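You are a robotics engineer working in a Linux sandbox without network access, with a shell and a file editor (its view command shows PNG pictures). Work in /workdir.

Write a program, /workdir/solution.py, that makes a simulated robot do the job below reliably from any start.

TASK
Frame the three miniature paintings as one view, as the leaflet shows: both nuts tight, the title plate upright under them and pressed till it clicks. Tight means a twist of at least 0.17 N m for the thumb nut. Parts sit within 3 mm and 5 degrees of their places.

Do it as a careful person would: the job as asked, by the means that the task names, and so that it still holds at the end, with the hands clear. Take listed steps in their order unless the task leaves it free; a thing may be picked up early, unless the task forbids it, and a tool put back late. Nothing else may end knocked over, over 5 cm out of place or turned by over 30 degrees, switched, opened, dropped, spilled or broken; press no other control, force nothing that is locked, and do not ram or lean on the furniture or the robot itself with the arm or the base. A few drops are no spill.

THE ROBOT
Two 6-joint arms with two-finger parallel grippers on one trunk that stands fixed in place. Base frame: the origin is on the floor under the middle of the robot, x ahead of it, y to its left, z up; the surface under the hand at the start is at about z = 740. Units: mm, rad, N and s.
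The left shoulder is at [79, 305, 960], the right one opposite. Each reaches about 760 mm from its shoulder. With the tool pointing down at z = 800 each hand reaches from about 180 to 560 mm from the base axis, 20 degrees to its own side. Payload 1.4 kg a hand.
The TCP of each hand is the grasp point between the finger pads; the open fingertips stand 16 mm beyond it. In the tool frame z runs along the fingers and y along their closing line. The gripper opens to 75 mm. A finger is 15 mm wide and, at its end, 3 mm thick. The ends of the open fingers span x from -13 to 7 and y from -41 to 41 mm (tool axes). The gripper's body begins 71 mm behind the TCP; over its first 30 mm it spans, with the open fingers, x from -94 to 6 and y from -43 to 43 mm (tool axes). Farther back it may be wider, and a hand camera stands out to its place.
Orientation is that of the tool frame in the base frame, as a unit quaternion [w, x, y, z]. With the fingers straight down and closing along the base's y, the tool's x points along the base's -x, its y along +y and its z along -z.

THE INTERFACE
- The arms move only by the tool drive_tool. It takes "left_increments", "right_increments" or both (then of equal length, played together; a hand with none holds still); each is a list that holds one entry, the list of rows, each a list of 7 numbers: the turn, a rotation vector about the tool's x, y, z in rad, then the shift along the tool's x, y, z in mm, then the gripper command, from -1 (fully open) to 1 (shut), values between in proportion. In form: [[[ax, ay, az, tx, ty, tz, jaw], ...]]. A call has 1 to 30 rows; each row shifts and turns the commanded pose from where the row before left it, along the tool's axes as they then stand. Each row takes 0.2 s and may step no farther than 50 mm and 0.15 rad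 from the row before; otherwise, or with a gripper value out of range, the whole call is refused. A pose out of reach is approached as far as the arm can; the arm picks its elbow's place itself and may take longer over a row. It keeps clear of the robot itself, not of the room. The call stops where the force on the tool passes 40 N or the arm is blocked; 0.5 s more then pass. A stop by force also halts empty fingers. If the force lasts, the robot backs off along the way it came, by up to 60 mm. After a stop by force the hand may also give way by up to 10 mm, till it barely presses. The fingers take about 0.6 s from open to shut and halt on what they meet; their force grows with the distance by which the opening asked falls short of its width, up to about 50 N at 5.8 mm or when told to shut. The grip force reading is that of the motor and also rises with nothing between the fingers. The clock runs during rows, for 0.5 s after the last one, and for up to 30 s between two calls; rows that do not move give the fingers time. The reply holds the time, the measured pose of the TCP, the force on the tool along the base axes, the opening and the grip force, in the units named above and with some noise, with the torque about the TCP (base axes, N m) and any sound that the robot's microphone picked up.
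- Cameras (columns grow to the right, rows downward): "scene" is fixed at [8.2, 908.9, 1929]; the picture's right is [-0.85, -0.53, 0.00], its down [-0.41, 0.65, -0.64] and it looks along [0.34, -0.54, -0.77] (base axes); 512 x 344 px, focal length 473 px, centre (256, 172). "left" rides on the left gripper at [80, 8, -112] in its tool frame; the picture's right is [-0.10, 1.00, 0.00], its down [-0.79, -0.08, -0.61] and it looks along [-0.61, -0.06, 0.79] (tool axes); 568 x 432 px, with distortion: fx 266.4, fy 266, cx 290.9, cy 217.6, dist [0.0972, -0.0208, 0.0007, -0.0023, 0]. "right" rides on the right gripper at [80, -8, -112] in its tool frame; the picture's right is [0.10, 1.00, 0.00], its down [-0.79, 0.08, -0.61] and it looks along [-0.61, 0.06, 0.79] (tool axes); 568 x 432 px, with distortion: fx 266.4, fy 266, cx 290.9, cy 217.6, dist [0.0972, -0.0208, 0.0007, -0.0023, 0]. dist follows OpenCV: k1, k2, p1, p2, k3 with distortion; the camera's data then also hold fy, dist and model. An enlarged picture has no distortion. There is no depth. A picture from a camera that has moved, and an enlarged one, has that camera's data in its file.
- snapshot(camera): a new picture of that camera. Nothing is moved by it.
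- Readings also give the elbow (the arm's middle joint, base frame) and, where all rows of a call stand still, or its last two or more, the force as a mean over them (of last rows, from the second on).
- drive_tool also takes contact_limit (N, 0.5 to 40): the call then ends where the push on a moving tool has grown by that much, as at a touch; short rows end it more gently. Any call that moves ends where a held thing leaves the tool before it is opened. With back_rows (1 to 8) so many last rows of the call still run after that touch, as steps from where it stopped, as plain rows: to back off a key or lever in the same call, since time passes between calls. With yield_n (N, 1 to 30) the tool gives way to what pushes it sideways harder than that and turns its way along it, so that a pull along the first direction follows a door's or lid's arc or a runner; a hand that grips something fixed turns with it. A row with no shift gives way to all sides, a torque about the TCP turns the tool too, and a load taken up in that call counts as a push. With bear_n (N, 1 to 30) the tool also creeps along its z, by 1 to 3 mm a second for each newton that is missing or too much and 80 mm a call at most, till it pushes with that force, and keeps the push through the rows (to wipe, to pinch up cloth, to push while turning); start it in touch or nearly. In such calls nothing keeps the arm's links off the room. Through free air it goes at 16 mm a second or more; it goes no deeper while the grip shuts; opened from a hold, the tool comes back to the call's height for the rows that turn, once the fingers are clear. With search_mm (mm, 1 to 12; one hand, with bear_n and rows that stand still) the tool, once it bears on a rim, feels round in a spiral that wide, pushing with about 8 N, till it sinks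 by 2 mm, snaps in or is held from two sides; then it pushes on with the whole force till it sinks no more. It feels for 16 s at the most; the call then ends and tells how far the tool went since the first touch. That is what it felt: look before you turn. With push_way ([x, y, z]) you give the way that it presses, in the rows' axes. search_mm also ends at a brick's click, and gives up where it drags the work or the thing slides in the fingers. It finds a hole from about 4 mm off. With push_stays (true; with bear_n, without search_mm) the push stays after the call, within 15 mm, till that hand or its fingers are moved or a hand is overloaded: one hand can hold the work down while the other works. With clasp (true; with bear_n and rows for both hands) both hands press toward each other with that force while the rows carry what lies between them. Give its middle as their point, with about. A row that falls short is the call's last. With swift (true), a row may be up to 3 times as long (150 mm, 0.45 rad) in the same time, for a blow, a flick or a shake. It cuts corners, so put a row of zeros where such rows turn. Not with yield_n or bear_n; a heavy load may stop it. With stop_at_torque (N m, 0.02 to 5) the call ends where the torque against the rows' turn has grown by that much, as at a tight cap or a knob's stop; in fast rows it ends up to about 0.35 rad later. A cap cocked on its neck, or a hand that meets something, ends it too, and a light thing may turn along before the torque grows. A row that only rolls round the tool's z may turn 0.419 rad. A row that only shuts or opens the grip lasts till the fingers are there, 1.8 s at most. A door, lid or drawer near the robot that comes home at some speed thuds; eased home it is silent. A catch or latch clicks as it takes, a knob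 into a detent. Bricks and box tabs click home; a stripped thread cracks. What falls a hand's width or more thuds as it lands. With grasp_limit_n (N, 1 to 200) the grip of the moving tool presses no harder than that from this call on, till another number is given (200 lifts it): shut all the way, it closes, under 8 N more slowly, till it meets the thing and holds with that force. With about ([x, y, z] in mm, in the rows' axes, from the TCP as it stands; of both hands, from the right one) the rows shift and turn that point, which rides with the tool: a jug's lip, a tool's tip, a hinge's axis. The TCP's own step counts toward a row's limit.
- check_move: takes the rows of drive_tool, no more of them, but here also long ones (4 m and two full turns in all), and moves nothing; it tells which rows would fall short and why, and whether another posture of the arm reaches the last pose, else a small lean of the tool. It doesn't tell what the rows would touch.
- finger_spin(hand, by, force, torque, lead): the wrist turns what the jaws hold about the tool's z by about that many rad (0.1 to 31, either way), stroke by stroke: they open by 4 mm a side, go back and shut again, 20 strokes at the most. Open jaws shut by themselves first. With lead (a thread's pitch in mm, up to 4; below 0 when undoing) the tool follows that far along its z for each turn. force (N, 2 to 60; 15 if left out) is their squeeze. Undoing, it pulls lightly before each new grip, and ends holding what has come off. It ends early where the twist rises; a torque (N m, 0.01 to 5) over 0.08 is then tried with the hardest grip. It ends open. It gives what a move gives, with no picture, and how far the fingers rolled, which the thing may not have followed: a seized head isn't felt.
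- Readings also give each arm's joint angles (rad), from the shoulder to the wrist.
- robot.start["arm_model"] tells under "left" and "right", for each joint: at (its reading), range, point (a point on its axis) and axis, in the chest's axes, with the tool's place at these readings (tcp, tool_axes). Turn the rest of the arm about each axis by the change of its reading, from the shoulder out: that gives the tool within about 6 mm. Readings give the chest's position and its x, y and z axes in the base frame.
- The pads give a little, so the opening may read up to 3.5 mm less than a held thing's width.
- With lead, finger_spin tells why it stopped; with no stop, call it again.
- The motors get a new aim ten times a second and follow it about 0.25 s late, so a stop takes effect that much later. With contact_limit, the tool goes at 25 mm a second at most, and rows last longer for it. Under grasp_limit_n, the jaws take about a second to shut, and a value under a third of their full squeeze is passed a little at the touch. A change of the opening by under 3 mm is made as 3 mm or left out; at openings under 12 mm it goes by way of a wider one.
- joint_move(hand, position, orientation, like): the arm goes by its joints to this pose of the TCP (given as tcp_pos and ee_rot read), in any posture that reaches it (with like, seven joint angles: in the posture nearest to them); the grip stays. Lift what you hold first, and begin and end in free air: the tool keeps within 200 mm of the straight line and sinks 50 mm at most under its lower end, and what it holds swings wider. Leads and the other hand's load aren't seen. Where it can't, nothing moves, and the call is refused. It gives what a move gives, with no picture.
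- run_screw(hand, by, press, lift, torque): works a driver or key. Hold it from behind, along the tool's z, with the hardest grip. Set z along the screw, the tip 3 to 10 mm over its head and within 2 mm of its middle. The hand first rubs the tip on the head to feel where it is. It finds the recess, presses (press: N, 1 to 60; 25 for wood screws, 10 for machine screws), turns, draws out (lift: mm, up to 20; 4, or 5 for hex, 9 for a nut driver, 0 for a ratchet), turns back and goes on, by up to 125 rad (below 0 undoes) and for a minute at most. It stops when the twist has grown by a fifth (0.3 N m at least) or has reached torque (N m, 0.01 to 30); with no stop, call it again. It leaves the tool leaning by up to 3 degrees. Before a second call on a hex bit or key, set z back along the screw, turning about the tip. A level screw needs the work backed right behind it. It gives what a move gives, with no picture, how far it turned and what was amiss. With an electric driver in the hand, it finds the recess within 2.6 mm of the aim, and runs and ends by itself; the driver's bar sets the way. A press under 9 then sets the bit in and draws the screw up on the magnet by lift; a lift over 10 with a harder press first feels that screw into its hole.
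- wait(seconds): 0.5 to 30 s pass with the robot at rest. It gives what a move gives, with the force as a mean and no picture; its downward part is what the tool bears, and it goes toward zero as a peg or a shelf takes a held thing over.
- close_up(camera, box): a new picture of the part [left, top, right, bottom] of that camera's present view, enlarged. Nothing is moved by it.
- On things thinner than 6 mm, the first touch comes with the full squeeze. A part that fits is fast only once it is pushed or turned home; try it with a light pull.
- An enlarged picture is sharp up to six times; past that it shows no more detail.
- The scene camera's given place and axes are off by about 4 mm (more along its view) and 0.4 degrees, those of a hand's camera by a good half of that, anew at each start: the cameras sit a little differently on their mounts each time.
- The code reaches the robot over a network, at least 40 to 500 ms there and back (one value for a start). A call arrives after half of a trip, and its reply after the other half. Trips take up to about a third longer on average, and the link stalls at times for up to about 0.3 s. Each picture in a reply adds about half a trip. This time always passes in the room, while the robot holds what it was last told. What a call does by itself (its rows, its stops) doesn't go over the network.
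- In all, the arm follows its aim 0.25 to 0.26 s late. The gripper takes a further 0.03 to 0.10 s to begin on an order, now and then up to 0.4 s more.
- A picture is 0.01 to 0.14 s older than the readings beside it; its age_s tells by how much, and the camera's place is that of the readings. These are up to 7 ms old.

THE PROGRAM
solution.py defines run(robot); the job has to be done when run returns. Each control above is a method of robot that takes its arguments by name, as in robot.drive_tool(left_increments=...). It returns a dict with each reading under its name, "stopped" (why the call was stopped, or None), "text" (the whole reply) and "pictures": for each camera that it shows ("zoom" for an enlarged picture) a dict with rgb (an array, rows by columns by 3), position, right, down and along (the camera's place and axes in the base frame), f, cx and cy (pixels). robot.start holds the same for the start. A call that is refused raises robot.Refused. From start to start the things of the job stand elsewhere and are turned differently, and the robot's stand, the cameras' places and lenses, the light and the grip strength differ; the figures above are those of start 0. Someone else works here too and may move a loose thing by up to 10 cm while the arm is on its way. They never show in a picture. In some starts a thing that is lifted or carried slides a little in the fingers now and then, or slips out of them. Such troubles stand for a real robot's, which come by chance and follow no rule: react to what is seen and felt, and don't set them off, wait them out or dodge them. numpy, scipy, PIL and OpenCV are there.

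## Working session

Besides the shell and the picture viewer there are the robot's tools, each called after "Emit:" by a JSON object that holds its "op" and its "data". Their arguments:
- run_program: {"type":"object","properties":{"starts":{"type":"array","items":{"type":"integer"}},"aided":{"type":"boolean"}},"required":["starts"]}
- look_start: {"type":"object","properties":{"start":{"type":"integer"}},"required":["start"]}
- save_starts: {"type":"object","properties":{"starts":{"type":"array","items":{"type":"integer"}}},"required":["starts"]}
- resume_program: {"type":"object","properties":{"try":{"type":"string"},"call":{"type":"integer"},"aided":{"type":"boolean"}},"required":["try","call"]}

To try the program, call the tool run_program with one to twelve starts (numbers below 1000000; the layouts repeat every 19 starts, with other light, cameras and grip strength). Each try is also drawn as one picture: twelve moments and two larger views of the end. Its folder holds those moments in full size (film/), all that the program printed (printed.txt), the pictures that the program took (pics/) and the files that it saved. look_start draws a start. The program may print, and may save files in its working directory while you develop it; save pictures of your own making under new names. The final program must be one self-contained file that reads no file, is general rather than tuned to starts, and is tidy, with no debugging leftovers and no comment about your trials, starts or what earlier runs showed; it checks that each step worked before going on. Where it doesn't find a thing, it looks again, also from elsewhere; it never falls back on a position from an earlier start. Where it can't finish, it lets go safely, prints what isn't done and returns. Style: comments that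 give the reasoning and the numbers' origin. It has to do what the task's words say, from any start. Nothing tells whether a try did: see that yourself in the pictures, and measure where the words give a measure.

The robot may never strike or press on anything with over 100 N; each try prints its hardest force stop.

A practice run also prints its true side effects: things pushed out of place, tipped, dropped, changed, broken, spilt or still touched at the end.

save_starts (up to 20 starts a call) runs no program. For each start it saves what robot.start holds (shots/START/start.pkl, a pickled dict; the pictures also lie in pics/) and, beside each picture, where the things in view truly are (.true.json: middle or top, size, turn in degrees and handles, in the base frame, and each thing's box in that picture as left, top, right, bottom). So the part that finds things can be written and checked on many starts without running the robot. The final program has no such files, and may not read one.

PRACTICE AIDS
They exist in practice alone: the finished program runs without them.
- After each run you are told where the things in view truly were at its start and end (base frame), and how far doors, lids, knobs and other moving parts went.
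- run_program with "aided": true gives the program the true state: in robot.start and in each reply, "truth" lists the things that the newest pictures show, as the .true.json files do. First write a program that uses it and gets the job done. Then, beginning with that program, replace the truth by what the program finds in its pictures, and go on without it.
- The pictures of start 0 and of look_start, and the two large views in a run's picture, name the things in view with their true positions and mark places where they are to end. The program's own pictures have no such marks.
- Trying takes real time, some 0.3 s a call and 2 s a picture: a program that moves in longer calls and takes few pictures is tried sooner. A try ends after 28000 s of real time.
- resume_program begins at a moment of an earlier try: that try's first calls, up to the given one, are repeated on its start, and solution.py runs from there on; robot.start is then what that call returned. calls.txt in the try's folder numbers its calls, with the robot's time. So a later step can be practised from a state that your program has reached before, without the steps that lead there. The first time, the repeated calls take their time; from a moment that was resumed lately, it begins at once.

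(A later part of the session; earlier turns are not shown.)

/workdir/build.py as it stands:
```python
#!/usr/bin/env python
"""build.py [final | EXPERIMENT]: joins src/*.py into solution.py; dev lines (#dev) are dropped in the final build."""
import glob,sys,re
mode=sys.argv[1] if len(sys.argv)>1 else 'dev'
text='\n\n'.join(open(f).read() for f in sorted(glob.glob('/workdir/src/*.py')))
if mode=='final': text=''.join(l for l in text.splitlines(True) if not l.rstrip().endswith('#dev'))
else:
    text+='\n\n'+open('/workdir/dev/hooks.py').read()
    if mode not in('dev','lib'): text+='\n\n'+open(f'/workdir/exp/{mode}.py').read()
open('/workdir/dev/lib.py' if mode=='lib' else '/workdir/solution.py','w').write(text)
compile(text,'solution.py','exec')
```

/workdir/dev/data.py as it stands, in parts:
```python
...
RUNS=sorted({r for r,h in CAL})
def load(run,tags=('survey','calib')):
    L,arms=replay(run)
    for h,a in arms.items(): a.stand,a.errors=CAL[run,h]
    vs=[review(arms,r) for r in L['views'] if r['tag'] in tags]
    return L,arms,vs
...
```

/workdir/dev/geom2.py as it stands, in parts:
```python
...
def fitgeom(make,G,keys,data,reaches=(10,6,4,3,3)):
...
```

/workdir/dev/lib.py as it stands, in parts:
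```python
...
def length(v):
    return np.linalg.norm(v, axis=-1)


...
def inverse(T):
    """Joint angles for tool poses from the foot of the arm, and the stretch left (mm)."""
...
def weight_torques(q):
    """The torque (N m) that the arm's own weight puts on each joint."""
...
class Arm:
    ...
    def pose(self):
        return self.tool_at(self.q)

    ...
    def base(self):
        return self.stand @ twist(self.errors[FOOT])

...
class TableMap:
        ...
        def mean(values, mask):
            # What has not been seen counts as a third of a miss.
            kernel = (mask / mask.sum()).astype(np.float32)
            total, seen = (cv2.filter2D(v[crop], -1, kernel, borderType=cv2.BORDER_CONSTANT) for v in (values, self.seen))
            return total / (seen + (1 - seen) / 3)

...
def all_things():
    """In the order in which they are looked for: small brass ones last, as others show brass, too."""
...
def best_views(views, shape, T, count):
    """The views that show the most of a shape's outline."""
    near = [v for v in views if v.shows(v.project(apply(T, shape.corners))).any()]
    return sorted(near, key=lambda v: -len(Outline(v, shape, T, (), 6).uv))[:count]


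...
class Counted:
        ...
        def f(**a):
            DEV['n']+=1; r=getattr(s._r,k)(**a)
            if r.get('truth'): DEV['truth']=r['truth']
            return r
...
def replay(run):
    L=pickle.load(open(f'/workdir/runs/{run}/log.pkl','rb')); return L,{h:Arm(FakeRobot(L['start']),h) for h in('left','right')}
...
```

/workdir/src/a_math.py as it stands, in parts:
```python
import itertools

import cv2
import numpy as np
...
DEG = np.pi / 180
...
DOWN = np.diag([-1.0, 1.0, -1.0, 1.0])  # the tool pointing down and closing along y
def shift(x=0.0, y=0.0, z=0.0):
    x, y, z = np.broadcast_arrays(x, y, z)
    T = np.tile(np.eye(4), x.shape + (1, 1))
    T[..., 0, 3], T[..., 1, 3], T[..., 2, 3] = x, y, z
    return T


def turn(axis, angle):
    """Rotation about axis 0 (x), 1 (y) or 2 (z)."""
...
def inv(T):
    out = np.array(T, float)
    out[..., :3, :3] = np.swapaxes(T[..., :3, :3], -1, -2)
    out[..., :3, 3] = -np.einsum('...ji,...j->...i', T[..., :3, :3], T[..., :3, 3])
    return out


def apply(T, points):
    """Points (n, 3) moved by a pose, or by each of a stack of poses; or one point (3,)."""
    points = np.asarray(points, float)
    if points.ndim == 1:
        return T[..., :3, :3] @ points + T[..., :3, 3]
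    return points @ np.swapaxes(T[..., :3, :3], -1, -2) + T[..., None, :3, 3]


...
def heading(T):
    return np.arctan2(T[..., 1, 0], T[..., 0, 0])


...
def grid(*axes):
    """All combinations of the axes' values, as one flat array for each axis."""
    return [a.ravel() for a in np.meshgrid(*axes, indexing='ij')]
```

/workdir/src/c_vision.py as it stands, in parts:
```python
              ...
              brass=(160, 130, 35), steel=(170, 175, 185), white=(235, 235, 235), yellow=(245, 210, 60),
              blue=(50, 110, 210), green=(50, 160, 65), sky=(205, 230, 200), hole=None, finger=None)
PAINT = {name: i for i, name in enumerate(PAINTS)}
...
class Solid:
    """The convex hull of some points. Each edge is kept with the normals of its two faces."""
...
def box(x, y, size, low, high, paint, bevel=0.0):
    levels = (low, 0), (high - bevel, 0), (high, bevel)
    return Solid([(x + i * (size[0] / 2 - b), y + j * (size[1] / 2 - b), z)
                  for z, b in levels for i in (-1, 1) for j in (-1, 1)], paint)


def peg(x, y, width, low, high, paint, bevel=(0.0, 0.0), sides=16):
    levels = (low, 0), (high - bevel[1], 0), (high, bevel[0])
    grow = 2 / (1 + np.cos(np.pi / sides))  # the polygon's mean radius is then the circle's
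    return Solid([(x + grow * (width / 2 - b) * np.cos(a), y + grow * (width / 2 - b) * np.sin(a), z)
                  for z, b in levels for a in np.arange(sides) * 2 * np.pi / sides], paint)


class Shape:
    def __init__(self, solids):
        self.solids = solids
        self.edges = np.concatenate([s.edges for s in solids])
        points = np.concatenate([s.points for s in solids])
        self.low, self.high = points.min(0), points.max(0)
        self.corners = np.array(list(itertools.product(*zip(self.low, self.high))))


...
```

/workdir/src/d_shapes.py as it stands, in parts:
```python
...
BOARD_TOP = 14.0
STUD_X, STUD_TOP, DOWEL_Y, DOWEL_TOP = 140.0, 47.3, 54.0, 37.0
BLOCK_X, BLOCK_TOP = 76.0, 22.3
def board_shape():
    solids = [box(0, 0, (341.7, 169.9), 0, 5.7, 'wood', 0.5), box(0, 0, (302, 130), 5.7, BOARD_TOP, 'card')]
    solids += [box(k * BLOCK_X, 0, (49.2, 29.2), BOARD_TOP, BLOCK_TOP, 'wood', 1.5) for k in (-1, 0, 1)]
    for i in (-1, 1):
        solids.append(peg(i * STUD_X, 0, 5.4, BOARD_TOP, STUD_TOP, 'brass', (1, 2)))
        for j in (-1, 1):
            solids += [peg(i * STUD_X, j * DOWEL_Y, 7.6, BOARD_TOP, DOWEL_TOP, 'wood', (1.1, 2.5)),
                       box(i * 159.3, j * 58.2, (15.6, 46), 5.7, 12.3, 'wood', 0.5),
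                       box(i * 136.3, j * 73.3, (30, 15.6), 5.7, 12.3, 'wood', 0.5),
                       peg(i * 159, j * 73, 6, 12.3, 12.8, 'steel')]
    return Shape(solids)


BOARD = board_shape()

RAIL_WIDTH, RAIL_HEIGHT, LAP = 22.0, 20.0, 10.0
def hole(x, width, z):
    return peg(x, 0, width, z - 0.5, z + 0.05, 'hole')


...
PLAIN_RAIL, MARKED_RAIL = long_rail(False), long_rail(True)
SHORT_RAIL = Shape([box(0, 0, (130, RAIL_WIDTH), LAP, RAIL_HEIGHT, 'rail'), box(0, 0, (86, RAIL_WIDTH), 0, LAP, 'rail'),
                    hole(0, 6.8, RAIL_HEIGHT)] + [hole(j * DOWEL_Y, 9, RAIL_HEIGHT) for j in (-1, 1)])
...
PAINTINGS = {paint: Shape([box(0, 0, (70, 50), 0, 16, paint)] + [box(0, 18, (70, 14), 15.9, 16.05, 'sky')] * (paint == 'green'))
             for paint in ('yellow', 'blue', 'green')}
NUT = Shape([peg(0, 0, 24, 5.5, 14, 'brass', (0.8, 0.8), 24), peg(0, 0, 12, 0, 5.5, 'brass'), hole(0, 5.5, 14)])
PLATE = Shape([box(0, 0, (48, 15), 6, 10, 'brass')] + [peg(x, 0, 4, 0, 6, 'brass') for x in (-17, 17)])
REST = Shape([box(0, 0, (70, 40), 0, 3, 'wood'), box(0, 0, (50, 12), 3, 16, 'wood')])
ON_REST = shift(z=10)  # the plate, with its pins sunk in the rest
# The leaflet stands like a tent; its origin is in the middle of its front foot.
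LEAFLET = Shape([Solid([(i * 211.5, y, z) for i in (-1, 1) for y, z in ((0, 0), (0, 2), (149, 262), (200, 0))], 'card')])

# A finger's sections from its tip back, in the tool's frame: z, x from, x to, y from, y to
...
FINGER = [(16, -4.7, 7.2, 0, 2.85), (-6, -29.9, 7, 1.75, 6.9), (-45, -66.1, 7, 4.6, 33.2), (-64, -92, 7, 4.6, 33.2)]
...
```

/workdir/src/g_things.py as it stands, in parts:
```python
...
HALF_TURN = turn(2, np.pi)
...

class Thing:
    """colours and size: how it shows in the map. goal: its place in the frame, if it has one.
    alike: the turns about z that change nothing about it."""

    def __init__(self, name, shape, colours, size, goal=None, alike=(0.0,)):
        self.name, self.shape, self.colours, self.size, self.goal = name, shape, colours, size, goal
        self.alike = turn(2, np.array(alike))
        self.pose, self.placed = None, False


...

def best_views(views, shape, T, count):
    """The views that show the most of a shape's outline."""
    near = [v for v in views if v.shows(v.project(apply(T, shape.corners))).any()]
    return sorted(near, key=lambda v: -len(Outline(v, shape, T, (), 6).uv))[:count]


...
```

View /workdir/v/m.png

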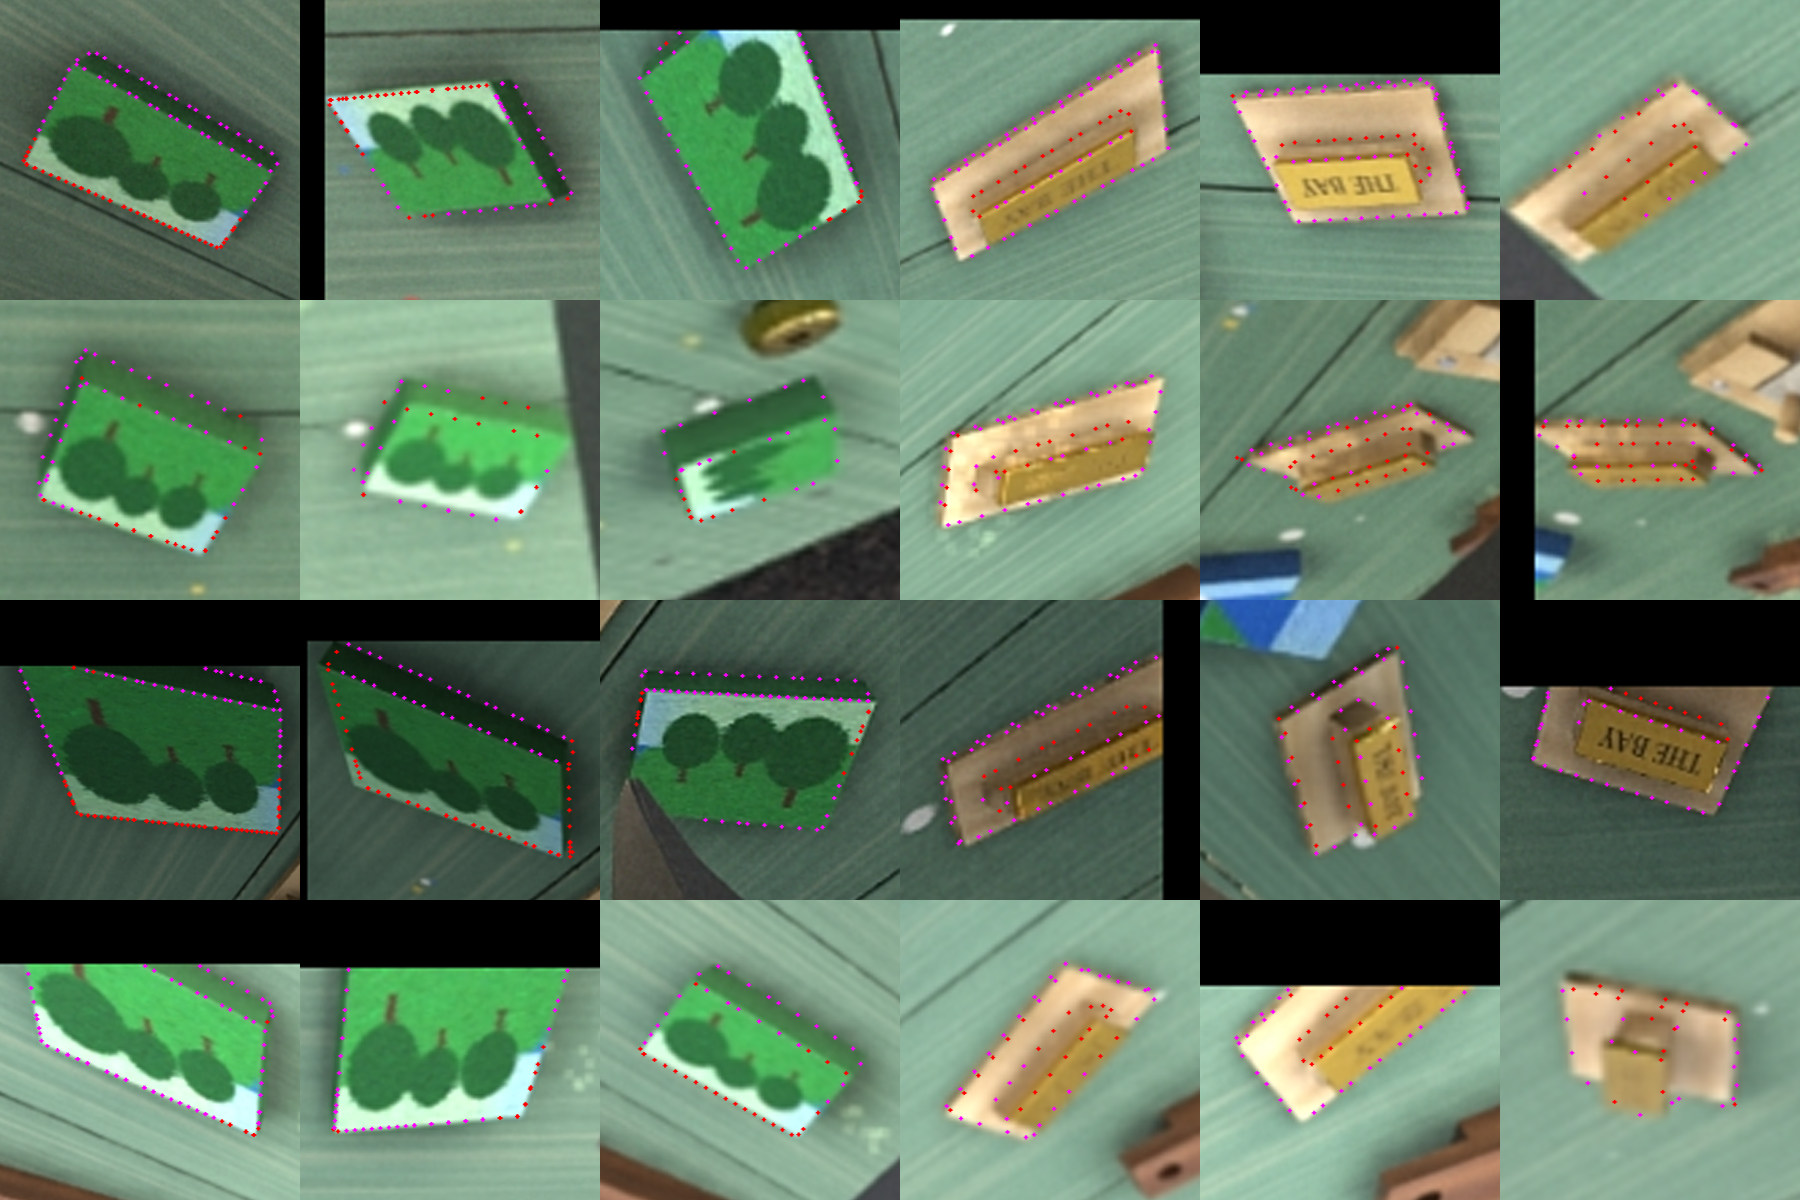

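```bash
cd /workdir && sed -i "s/sky=(205, 230, 200)/sky=None/" src/c_vision.py && sed -i "s/^# The green painting's sky is paler.*/# The green painting's sky has the table's hue, so only brightness marks its edges./" src/d_shapes.py && ./build.py lib && cat > /tmp/m7.py <<'E'
from data import *
F=pickle.load(open('dev/found.pkl','rb')); th=all_things(); D={}
for run in RUNS[:11]:
    L,arms,vs=load(run)
    for n,x in th.items():
        if n=='plate': continue
        T=F[run][n]
        for v in best_views(vs,x.shape,T,2):
            if length(v.pose[:3,3]-T[:3,3])<360:
                D.setdefault(n.split()[-1] if 'nut' in n or 'rest' in n or 'paint' in n else 'long' if x.size[0]>300 else 'short',[]).append(dict(views=[v],T=T,spread=[3,3,.7,.004,.004,.03],n=n,run=run))
def nut(G): return Shape([peg(0,0,G['d'],G['lo'],14,'brass',(.8,.8),24),peg(0,0,12,0,G['lo'],'brass'),hole(0,G['h'],14)])
fitgeom(nut,dict(d=24,lo=5.5,h=5.5),['d','lo','h'],D['nut'],(5,4,3,3))
def rest(G): return Shape([box(0,0,(G['L'],G['W']),0,G['b'],'wood'),box(0,0,(G['l'],G['w']),G['b'],G['lo'],'wood'),box(0,0,(G['pl'],G['pw']),G['lo'],G['hi'],'brass')])
fitgeom(rest,dict(L=70,W=40,b=3,l=48,w=12,lo=16,hi=20,pl=48,pw=15),['L','W','b','l','w','lo','hi','pl','pw'],D['rest'],(5,4,3,3))
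def short(G): return Shape([box(0,0,(G['L'],G['W']),G['lap'],G['H'],'rail'),box(0,0,(G['l'],G['W']),0,G['lap'],'rail'),hole(0,G['c'],G['H'])]+[hole(j*G['x'],G['h'],G['H']) for j in(-1,1)])
fitgeom(short,dict(L=130,W=22,lap=10,H=20,l=86,c=6.8,h=9,x=54),['L','W','lap','H','l','c','h','x'],D['short'],(5,4,3,3))
def long(G): return Shape([box(0,0,(G['L'],G['W']),0,G['lap'],'rail'),box(0,0,(G['l'],G['W']),G['lap'],G['H'],'rail')]+[hole(j*G['x'],G['h'],G['lap']) for j in(-1,1)])
fitgeom(long,dict(L=302,W=22,lap=10,H=20,l=258,h=9,x=140),['L','W','lap','H','l','h','x'],D['long'],(5,4,3,3))
print({k:len(v) for k,v in D.items()})
E
./py /tmp/m7.py
```

```text
5 0.850 d=23.22 lo=5.41 h=4.47
4 0.881 d=23.41 lo=5.31 h=4.77
3 0.884 d=23.33 lo=5.35 h=4.94
3 0.880 d=23.40 lo=5.29 h=4.87
5 0.520 L=71.30 W=41.48 b=0.97 l=47.83 w=14.13 lo=14.40 hi=18.24 pl=48.03 pw=15.22
4 0.623 L=71.57 W=42.05 b=0.54 l=47.85 w=14.95 lo=13.99 hi=16.95 pl=48.40 pw=15.33
3 0.600 L=71.70 W=42.26 b=0.42 l=47.95 w=16.12 lo=14.91 hi=15.34 pl=48.17 pw=16.68
3 0.634 L=71.74 W=42.35 b=0.33 l=48.26 w=16.52 lo=15.22 hi=15.24 pl=48.63 pw=16.87
5 0.672 L=129.78 W=22.03 lap=10.16 H=19.14 l=84.90 c=5.70 h=6.96 x=54.41
4 0.724 L=129.78 W=22.04 lap=10.22 H=19.46 l=84.67 c=5.99 h=7.25 x=54.15
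3 0.719 L=129.80 W=22.04 lap=10.26 H=19.33 l=84.89 c=6.00 h=7.40 x=54.22
3 0.718 L=129.77 W=22.04 lap=10.21 H=19.36 l=84.89 c=5.98 h=7.51 x=54.28Traceback (most recent call last):
  File "/tmp/m7.py", line 18, in <module>
    fitgeom(long,dict(L=302,W=22,lap=10,H=20,l=258,h=9,x=140),['L','W','lap','H','l','h','x'],D['long'],(5,4,3,3))
                                                                                              ~^^^^^^^^
KeyError: 'long'
```

```bash
cd /workdir && python - <<'E'
s=open('src/c_vision.py').read()
s=s.replace('''class Shape:
    def __init__(self, solids):
        self.solids = solids
''','''def block(low, high):
    """A box to keep clear of: its pose and half its size."""
    return shift(*np.add(low, high) / 2), np.subtract(high, low) / 2


class Shape:
    def __init__(self, solids, blocks=None):
        self.solids = solids
        self.blocks = blocks or [block(s.points.min(0), s.points.max(0)) for s in solids if np.ptp(s.points[:, 2]) > 2]
''')
open('src/c_vision.py','w').write(s)
s=open('src/d_shapes.py').read()
s=s.replace('''LEAFLET = Shape([Solid([(i * 211.5, y, z) for i in (-1, 1) for y, z in ((0, 0), (0, 2), (149, 262), (200, 0))], 'card')])
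''','''LEAFLET = Shape([Solid([(i * 211.5, y, z) for i in (-1, 1) for y, z in ((0, 0), (0, 2), (149, 262), (200, 0))], 'card')],
                [(turn(0, -30 * DEG) @ shift(0, 85, 151), np.array([215, 88, 154]))])
# The shelf that carries the arms, in the base frame.
SHELF = Shape([box(-60, 0, (390, 860), 850, 905, 'steel')] + [box(59, y, (130, 130), 905, 1010, 'steel') for y in (-305, 305)])
''')
s=s.replace('''    return Shape(solids)


BOARD = board_shape()''','''    return Shape(solids, [block((-171, -85, 0), (171, 85, BOARD_TOP))] +
                 [block(s.points.min(0), s.points.max(0)) for s in solids if s.points[:, 2].max() > BOARD_TOP])


BOARD = board_shape()''')
open('src/d_shapes.py','w').write(s)
E
cat > src/h_plan.py <<'E'
# ---------------------------------------------------------------------------------------------
# Planning: where to grip, with which arm, and where to set a thing down in between.

PAD = shift(1, 0, 10)  # the middle of the pads' ends, which do the gripping, in the tool's frame


def hand_points(opening):
    """Points on the hand, in the tool's frame, and the distance that each is to keep."""
    table, points = np.array(FINGER[::-1], float), []
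    for z in 16, 9, 2, -6, -18, -31, -45, -64:
        back, front, inner, outer = (np.interp(z, table[:, 0], table[:, k]) for k in range(1, 5))
        points += [(x, side * (opening / 2 + y), z, 1 + (16 - z) / 16) for x in np.linspace(back, front, 3 + (z < 0))
                   for y in (inner, outer)[z > -10:] for side in (-1, 1)]
    points += [(x, y, z, 8) for x in (-94, -60, -26, 7) for y in (-43, 0, 43) for z in (-70, -101)]
    points += [(45, 0, -118, 28), (86, 0, -120, 42), (-44, 0, -135, 46), (-44, 0, -190, 46)]  # bracket, camera, wrist
    return np.array(points)[:, :3], np.array(points)[:, 3]


def skin(shape):
    """Points on a shape's lower and upper edges, no more than 12 mm apart."""
    low, high = shape.low, shape.high
    x, y, z = grid(np.linspace(low[0], high[0], int((high[0] - low[0]) / 12) + 2),
                   np.linspace(low[1], high[1], int((high[1] - low[1]) / 12) + 2), (low[2], high[2]))
    return np.stack([x, y, z], -1)


def clearance(points, keep, bodies, table=True):
    """For each set of points (sets, n, 3): the least of their distances from anything, less `keep`.
    It is exact up to 40 mm."""
    keep = np.broadcast_to(keep, points.shape[:-1])
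    gaps = np.minimum(points[..., 2] - keep if table else np.full(keep.shape, 40.0), 40)
    for shape, T in bodies:
        corners = apply(T, shape.corners)
        reach = (keep + 40)[..., None]
        near = ((points > corners.min(0) - reach) & (points < corners.max(0) + reach)).all(-1)
        for middle, half in shape.blocks if near.any() else ():
            out = abs(apply(inv(T @ middle), points[near])) - half
            gaps[near] = np.minimum(gaps[near], length(np.maximum(out, 0)) + np.minimum(out.max(-1), 0) - keep[near])
    return gaps.min(-1)


def hand_clearance(tools, opening, bodies):
    points, keep = hand_points(opening)
    return clearance(apply(tools, points), keep, bodies)


def strain(arm, tools):
    """A cost that grows as tool poses, and those 25 mm above them, come near the arm's limits."""
    room = np.minimum(arm.room(tools), arm.room(shift(z=25) @ tools))
    return np.where(room > 4, 3 * np.exp(-np.maximum(room - 4, 0) / 10), np.inf)


def ease(arm, tools, opening, bodies):
    """The cost of coming down on each of these tool poses, infinite where that cannot be done."""
    cost = strain(arm, tools)
    can = np.isfinite(cost)
    if can.any():
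        gap = np.min([hand_clearance(shift(z=z) @ tools[can], opening, bodies) for z in (0, 20)], axis=0)
        cost[can] += np.where(gap > 0, 0.5 * np.exp(-np.maximum(gap, 0) / 2), np.inf)
    return cost


def grasps(thing, final):
    """Tool poses in a thing's frame, closing along its y, and what each costs.
    Lean is about the closing line, camera down if above 0; cant is across it, and pinches the
    thing on the slant, so it is the last resort. A final grasp is one fit for the assembly."""
    spots = thing.grip.final_spots if final else thing.grip.spots
    spin, x, lean, cant = grid(np.arange(thing.grip.spins) * 2 * np.pi / thing.grip.spins, spots,
                               np.arange(-40, 56, 5) * DEG, np.array([0, -8, 8, -16, 16, -24, 24]) * DEG)
    G = turn(2, spin) @ shift(x) @ turn(1, -lean) @ turn(0, cant) @ DOWN @ inv(PAD)
    tips = [(x, side * y, 16) for x in FINGER[0][1:3] for side in (-1, 1) for y in [thing.grip.open / 2 + FINGER[0][4]]]
    G[:, 2, 3] += thing.grip.floor - apply(G, tips)[..., 2].min(-1)
    bite = thing.shape.high[2] - apply(G, [(1, side * thing.grip.width / 2, 16) for side in (-1, 1)])[..., 2].max(-1)
    cost = (lean / 0.7) ** 2 + abs(cant) / 0.08 + ((x - spots[0]) / 70) ** 2
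    good = bite > thing.grip.bite
    return G[good], cost[good] * (1.0 if final else 0.6)


class Move:
    """An arm takes a thing by a grasp and sets it down at a pose."""

    def __init__(self, cost=np.inf, arm=None, grasp=None, to=None, final=False):
        self.cost, self.arm, self.grasp, self.to, self.final = cost, arm, grasp, to, final


def plan(arms, thing, bodies):
    """The next move for a thing: straight into the frame, or to a spot on the table from which
    an arm can take it there more easily. It has no arm if the thing cannot be gripped."""
    here, grip = bodies + [(thing.shape, thing.pose)], thing.grip
    best, last, first = Move(), [], []
    for arm in arms:
        G, cost = grasps(thing, True)
        taking = ease(arm, thing.pose @ G, grip.open, here)
        for goal in thing.goal @ thing.alike:
            putting = cost + ease(arm, goal @ G, grip.open, bodies + [(thing.shape, goal)])
            k = (taking + putting).argmin()
            if taking[k] + putting[k] < best.cost:
                best = Move(taking[k] + putting[k], arm, G[k], goal, True)
            last += [(putting[k], arm, G[k]) for k in np.argsort(putting)[:8] if np.isfinite(putting[k])]
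        G, cost = grasps(thing, False)
        taking = cost + ease(arm, thing.pose @ G, grip.open, here)
        first += [(taking[k], arm, G[k]) for k in np.argsort(taking)[:120:4] if np.isfinite(taking[k])]
    last, first = sorted(last, key=lambda v: v[0])[:24], sorted(first, key=lambda v: v[0])[:40]
    detour = 2.5
    if not (first and last) or best.cost < first[0][0] + last[0][0] + detour + 0.5:
        return best

    x, y, angle = grid(np.arange(-480, 481, 30), np.arange(-290, 60, 25), np.arange(0, 2 * np.pi, np.pi / 9))
    spots = shift(x, y) @ turn(2, angle)
    gap = clearance(apply(spots, skin(thing.shape)), 0, bodies, table=False)
    spots, cost = spots[gap > 14], detour + np.exp((14 - gap[gap > 14]) / 10)
    cost += length(spots[:, :3, 3] - thing.pose[:3, 3]) / 2000
    stages = [np.array([c + strain(arm, spots @ G) for c, arm, G in options]) for options in (first, last)]
    cost += stages[0].min(0) + stages[1].min(0)
    for k in np.argsort(cost)[:300:3]:
        if cost[k] >= best.cost:
            break
        (_, arm, G), (_, next_arm, next_G) = first[stages[0][:, k].argmin()], last[stages[1][:, k].argmin()]
        there = bodies + [(thing.shape, spots[k])]
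        if all(np.isfinite(ease(a, spots[k:k + 1] @ g, grip.open + 6, there)[0]) for a, g in ((arm, G), (next_arm, next_G))):
            return Move(cost[k], arm, G, spots[k])
    return best
E
python - <<'E'
s=open('/workdir/src/g_things.py').read()
a=s.index('class Thing:'); b=s.index('def best_views')
s=s[:a]+'''# How a part is gripped: its width; the opening to come down with; how high over its underside the
# fingertips end; how far down its sides they have to reach; the number of ways round; and
# places along its x, the best first, counted away from the camera.
Grip = namedtuple('Grip', 'width open floor bite spins spots final_spots')
PAINTING_GRIP = Grip(50, 62, 4, 5, 2, (0, -12, 12, -22, 22), (0, -12, 12))
# A long rail is put on with one of its holes in the camera's view, which ends 85 mm from the pads.
LONG_GRIP = Grip(22, 34, 4, 5, 2, (0, -30, 30, -60, 60, -90, 90, -115, 115), (-70, -85))
SHORT_GRIP = Grip(22, 34, 4, 5, 2, (0, -18, 18, -34, 34, -52, 52), (0, -18, 18, -34))
NUT_GRIP = Grip(24, 36, 3.5, 4, 24, (0,), (0,))
PLATE_GRIP = Grip(15, 27, 4, 2.5, 2, (0, -12, 12), (0, -8, 8))


class Thing:
    """colours and size: how it shows in the map. goal: its place in the frame, if it has one.
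    alike: the turns about z that change nothing about it."""

    def __init__(self, name, shape, colours, size, grip=None, goal=None, alike=(0.0,)):
        self.name, self.shape, self.colours, self.size, self.grip, self.goal = name, shape, colours, size, grip, goal
        self.alike = turn(2, np.array(alike))
        self.pose, self.placed = None, False


def all_things():
    """In the order in which they are looked for: small brass ones last, as others show brass, too."""
    both_ways, seat, top = (0, np.pi), shift(z=BOARD_TOP), shift(z=BOARD_TOP + RAIL_HEIGHT)
    sides = ('left', -STUD_X), ('right', STUD_X)
    things = [Thing(name, shape, ('rail', 'brass'), (302, 26), LONG_GRIP, seat @ shift(0, y), both_ways)
              for name, shape, y in (('plain rail', PLAIN_RAIL, DOWEL_Y), ('marked rail', MARKED_RAIL, -DOWEL_Y))]
    things += [Thing(colours[0] + ' painting', PAINTINGS[colours[0]], colours, (70, 50), PAINTING_GRIP, seat @ shift(x))
               for colours, x in ((('yellow', 'brass'), -BLOCK_X), (('blue',), 0), (('green',), BLOCK_X))]
    things += [Thing('rest', REST, ('wood', 'brass'), (70, 42))]
    things += [Thing(side + ' rail', SHORT_RAIL, ('rail',), (130, 24), SHORT_GRIP, seat @ shift(x) @ turn(2, np.pi / 2), both_ways)
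               for side, x in sides]
    things += [Thing(side + ' nut', NUT, ('brass',), (22, 22), NUT_GRIP, top @ shift(x), np.arange(24) * 15 * DEG)
               for side, x in sides]
    things += [Thing('plate', PLATE, ('brass',), (48, 15), PLATE_GRIP, top @ shift(0, -DOWEL_Y, -6))]
    return {thing.name: thing for thing in things}


'''+s[b:]
open('/workdir/src/g_things.py','w').write(s)
s=open('/workdir/src/a_math.py').read()
s=s.replace("import itertools\n","import itertools\nfrom collections import namedtuple\n")
open('/workdir/src/a_math.py','w').write(s)
E
./build.py lib; cat > /tmp/p1.py <<'E'
from data import *
F=pickle.load(open('dev/found.pkl','rb'))
ORDER=['yellow painting','blue painting','green painting','plain rail','marked rail','left rail','right rail','left nut','right nut','plate']
def gs(m):
    R=m.grasp@PAD; z=R[:3,2]; y=R[:3,1]; can=np.arcsin(y[2])/DEG; le=np.arctan2(-R[2,0],-R[2,2])/DEG
    return '%s%.1f(%.0f,%.0f)'%(m.arm.name[0],m.cost,-le,can)
for run in RUNS[:11]:
    L,arms,vs=load(run,()); th=all_things(); t=time.time(); f=F[run]
    for n,x in th.items(): x.pose=f[n] if n!='plate' else f['rest']@ON_REST
    if length(th['plain rail'].pose[:2,3]-[400,200])<length(th['marked rail'].pose[:2,3]-[400,200]): th['plain rail'].pose,th['marked rail'].pose=th['marked rail'].pose,th['plain rail'].pose
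    for k in('rail','nut'):
        if th['left '+k].pose[0,3]>th['right '+k].pose[0,3]: th['left '+k].pose,th['right '+k].pose=th['right '+k].pose,th['left '+k].pose
    if abs(heading(th['plate'].pose))>1.6: th['plate'].pose=th['plate'].pose@HALF_TURN
    a=arms['left']; fixed=[(BOARD,np.eye(4)),(LEAFLET,f['leaflet']),(SHELF,a.base@inv(a.foot))]; out=[]
    for n in ORDER:
        x=th[n]; B=fixed+[(o.shape,o.pose) for o in th.values() if o is not x]; s=n[0]+n.split()[-1][0]+':'
        if 'nut' in n: x.alike=x.alike[::3]
        for i in range(3):
            m=plan(arms.values(),x,B)
            if m.arm is None: s+='NONE'; break
            s+=gs(m); x.pose=m.to
            if m.final: break
            s+='>'
        x.pose=x.goal; out.append(s)
    print(int(run[9:])%19,' '.join(out),'%.0fs'%(time.time()-t))
E
./py /tmp/p1.py
```

```text
0 yp:l1.9(-40,0) bp:r5.7(0,0)>l2.9(25,0) gp:l6.7(-10,0)>r3.7(40,0) pr:NONE mr:r10.3(-46,11)>l0.6(-15,0) lr:l0.7(-20,0) rr:r0.8(-20,0) ln:l0.6(-25,0) rn:l3.6(-20,0)>r0.7(-25,0) pp:r4.7(0,-8)>l1.0(-30,0) 7s
1 yp:l3.1(-5,0)>r0.3(-5,0) bp:r0.3(0,0) gp:r0.3(0,0) pr:l3.4(-35,7) mr:r0.9(-30,0) lr:NONE rr:r8.0(36,13)>r0.2(0,0) ln:l0.7(-20,0) rn:r1.7(-45,0) pp:r0.6(15,0) 6s
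2 yp:l1.8(-40,0) bp:NONE gp:r0.5(-5,0) pr:l5.4(-41,12) mr:NONE lr:l2.6(-20,-8) rr:r0.6(-10,0) ln:l0.7(-25,0) rn:l3.3(-20,0)>r0.2(-10,0) pp:r0.9(20,0) 5s
3 yp:r0.3(0,0) bp:r0.3(5,0) gp:r0.4(0,0) pr:l4.3(0,8)>r0.2(0,0) mr:NONE lr:NONE rr:r0.2(-5,0) ln:l0.7(-25,0) rn:r0.7(-25,0) pp:r0.1(5,0) 6s
4 yp:l3.3(-10,0)>r0.5(-15,0) bp:r0.4(-5,0) gp:r0.9(-25,0) pr:l4.6(0,0)>r2.0(20,0) mr:NONE lr:r1.2(-30,0) rr:r0.3(-10,0) ln:l1.0(-30,0) rn:r0.5(-15,0) pp:r1.1(-20,0) 6s
5 yp:l3.9(0,0)>r1.0(-30,0) bp:r0.8(10,0) gp:l3.0(0,0)>r0.3(5,0) pr:l4.0(-45,6) mr:r3.9(-45,6) lr:l0.6(-20,0) rr:r0.6(-5,0) ln:NONE rn:l3.2(0,0)>r0.3(-10,0) pp:r0.1(-5,0) 6s
6 yp:r1.0(-25,0) bp:r0.4(-10,0) gp:l3.4(-30,0)>r0.2(-5,0) pr:NONE mr:r0.4(-5,0) lr:l2.3(-5,-8) rr:r3.9(0,16) ln:l0.2(-10,0) rn:r1.2(-35,0) pp:r0.1(0,0) 5s
7 yp:r0.3(0,0) bp:r0.4(5,0) gp:r0.6(-5,0) pr:NONE mr:r1.0(-30,0) lr:r0.7(-15,0) rr:r0.4(-10,0) ln:l0.9(-30,0) rn:r1.7(-30,0) pp:r0.2(5,0) 4s
8 yp:l2.3(10,0) bp:r1.2(20,0) gp:l3.5(0,0)>r0.5(10,0) pr:l5.4(-26,14) mr:NONE lr:NONE rr:r1.9(-10,0) ln:l0.4(-20,0) rn:l3.3(-15,0)>r0.3(-15,0) pp:r3.0(5,0) 5s
9 yp:l2.1(-45,0) bp:r1.0(0,0) gp:l3.8(-35,0)>r0.3(5,0) pr:l11.1(-46,-11)>r2.5(-15,-8) mr:NONE lr:l0.9(-25,0) rr:r1.3(-10,0) ln:l0.8(-25,0) rn:NONE pp:r0.1(-5,0) 5s
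12 yp:l3.4(0,0)>r0.6(-20,0) bp:r0.7(5,0) gp:l3.1(-10,0)>r0.3(0,0) pr:l12.0(-46,11)>r1.8(-25,0) mr:NONE lr:l0.9(-25,0) rr:r0.5(-10,0) ln:l0.6(-25,0) rn:l3.0(0,0)>r0.2(-10,0) pp:r0.8(15,0) 9s
```

```bash
cd /workdir && cat > /tmp/j1.py <<'E'
from data import *
import matplotlib; matplotlib.use('Agg')
E
cat > /tmp/j1.py <<'E'
from data import *
rows=[]
for run in RUNS:
    L,arms=replay(run); prev={h:a.q for h,a in arms.items()}; R=[]
    for c in L['calls']:
        a=arms[c['hand']]; qc=inverse(inv(a.foot)@c['aim'])[0]
        if not c['rows'][-1,:6].round(6).any(): R.append((c['hand']=='left',*(c['q']-qc),*(qc-prev[c['hand']]),*weight_torques(qc)))
        prev[c['hand']]=qc
    R=np.array(R); rows.append(R); s=''
    for j in range(6):
        m=abs(R[:,7+j])>.05; A=np.c_[np.sign(R[m,7+j]),np.ones(m.sum())]; y=R[m,1+j]/DEG; x=np.linalg.lstsq(A,y,rcond=None)[0]
        s+=' | %5.2f %5.2f s%.2f'%(*x,(y-A@x).std())
    print(run[9:],s)
R=np.vstack(rows)
for j in range(6):
    m=abs(R[:,7+j])>.05; A=np.c_[np.sign(R[m,7+j]),np.ones(m.sum()),R[m,13+j]]; y=R[m,1+j]/DEG; x=np.linalg.lstsq(A,y,rcond=None)[0]; print(j,x,(y-A@x).std(),R[m,13+j].mean())
print(L['calls'][5]['reply']['text'])
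E
./py /tmp/j1.py
```

```text
19  | -0.05  0.01 s0.07 | -0.24 -0.01 s0.13 | -0.14  0.04 s0.27 | -0.03 -0.04 s0.14 | -0.23  0.03 s0.02 | -0.14 -0.10 s0.03
20  | -0.08 -0.00 s0.09 | -0.06 -0.09 s0.14 | -0.05 -0.07 s0.21 |  0.00 -0.02 s0.23 | -0.27 -0.04 s0.06 | -0.22 -0.05 s0.10
21  | -0.06  0.03 s0.13 | -0.32 -0.16 s0.14 | -0.16  0.17 s0.32 | -0.23 -0.07 s0.19 | -0.16 -0.04 s0.10 | -0.18 -0.06 s0.17
22  | -0.10  0.05 s0.16 | -0.17  0.06 s0.41 |  0.09 -0.27 s0.54 | -0.01  0.17 s0.26 | -0.20 -0.08 s0.20 | -0.15 -0.00 s0.10
23  | -0.12  0.00 s0.09 | -0.21  0.16 s0.14 |  0.03 -0.07 s0.49 | -0.32  0.10 s0.29 | -0.09 -0.05 s0.08 | -0.10 -0.13 s0.06
24  | -0.10  0.03 s0.12 | -0.03 -0.01 s0.17 |  0.14 -0.08 s0.34 | -0.24  0.11 s0.31 | -0.20 -0.08 s0.12 | -0.16 -0.07 s0.10
25  | -0.10 -0.07 s0.08 | -0.27  0.04 s0.12 | -0.18  0.01 s0.09 | -0.13 -0.08 s0.19 | -0.07 -0.07 s0.02 | -0.22 -0.05 s0.09
26  | -0.10  0.01 s0.09 | -0.21  0.02 s0.14 | -0.02  0.11 s0.17 | -0.02 -0.11 s0.23 | -0.12  0.09 s0.11 | -0.15 -0.11 s0.10
27  | -0.17  0.09 s0.20 | -0.15 -0.01 s0.16 | -0.12  0.13 s0.37 | -0.13 -0.15 s0.29 | -0.13  0.02 s0.16 | -0.17 -0.13 s0.13
28  | -0.14 -0.06 s0.13 | -0.26  0.02 s0.11 | -0.24  0.20 s0.28 | -0.07 -0.15 s0.26 | -0.25 -0.04 s0.08 | -0.22  0.01 s0.17
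31  | -0.03  0.02 s0.18 | -0.20 -0.09 s0.10 | -0.00  0.02 s0.23 | -0.16  0.00 s0.19 | -0.20 -0.08 s0.10 | -0.15 -0.03 s0.06
33  | -0.11  0.08 s0.10 | -0.20  0.12 s0.13 | -0.09 -0.04 s0.19 | -0.17  0.07 s0.15 | -0.30 -0.12 s0.11 | -0.24 -0.00 s0.16
0 [-0.1   0.01  0.  ] 0.13921958109432916 0.0
1 [-0.06  0.58 -0.07] 0.2014649580856169 9.031509186687698
2 [-0.07  0.13 -0.02] 0.36904274973299184 5.718833388828838
3 [-0.12 -0.02  0.02] 0.2730454031194532 0.3854577299857731
4 [ -6.36  -2.31 -42.99] 0.13954545088495496 -0.052822237589742284
5 [-0.18 -0.05 -0.66] 0.12656538812252566 0.006112957002914748
time: 18.1
left_tcp_pos: [291.5, -27.9, 963.3]
left_ee_rot: [0.121, 0.457, 0.879, -0.064]
left_force: [-1.4, 2.9, -0.8]
left_moment: [-0.03, 0.01, 0.02]
left_opening: 75.0
left_gripper_force: 0.0
left_joint angles: [0.955, 0.415, 0.0, 1.377, 1.077, 1.567, -0.003]
left_elbow: [133.1, 197.1, 1201.9]
right_tcp_pos: [197.8, -496.9, 980.9]
right_ee_rot: [-0.037, 0.46, 0.887, 0.018]
right_force: [0.9, 0.1, -0.8]
right_moment: [-0.04, -0.01, 0.01]
right_opening: 75.0
right_gripper_force: 0.1
right_joint angles: [-0.958, 0.122, 0.0, 1.709, 1.395, 1.573, -0.002]
right_elbow: [89.9, -342.8, 1221.9]
left joints allow a turn about the tool's z of: [2.094, -2.094]
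chest position: [0.0, 0.2, 960.0]
chest axes: [[1.0, 0.0, 0.0], [0.0, 1.0, 0.0], [0.0, 0.0, 1.0]]
```

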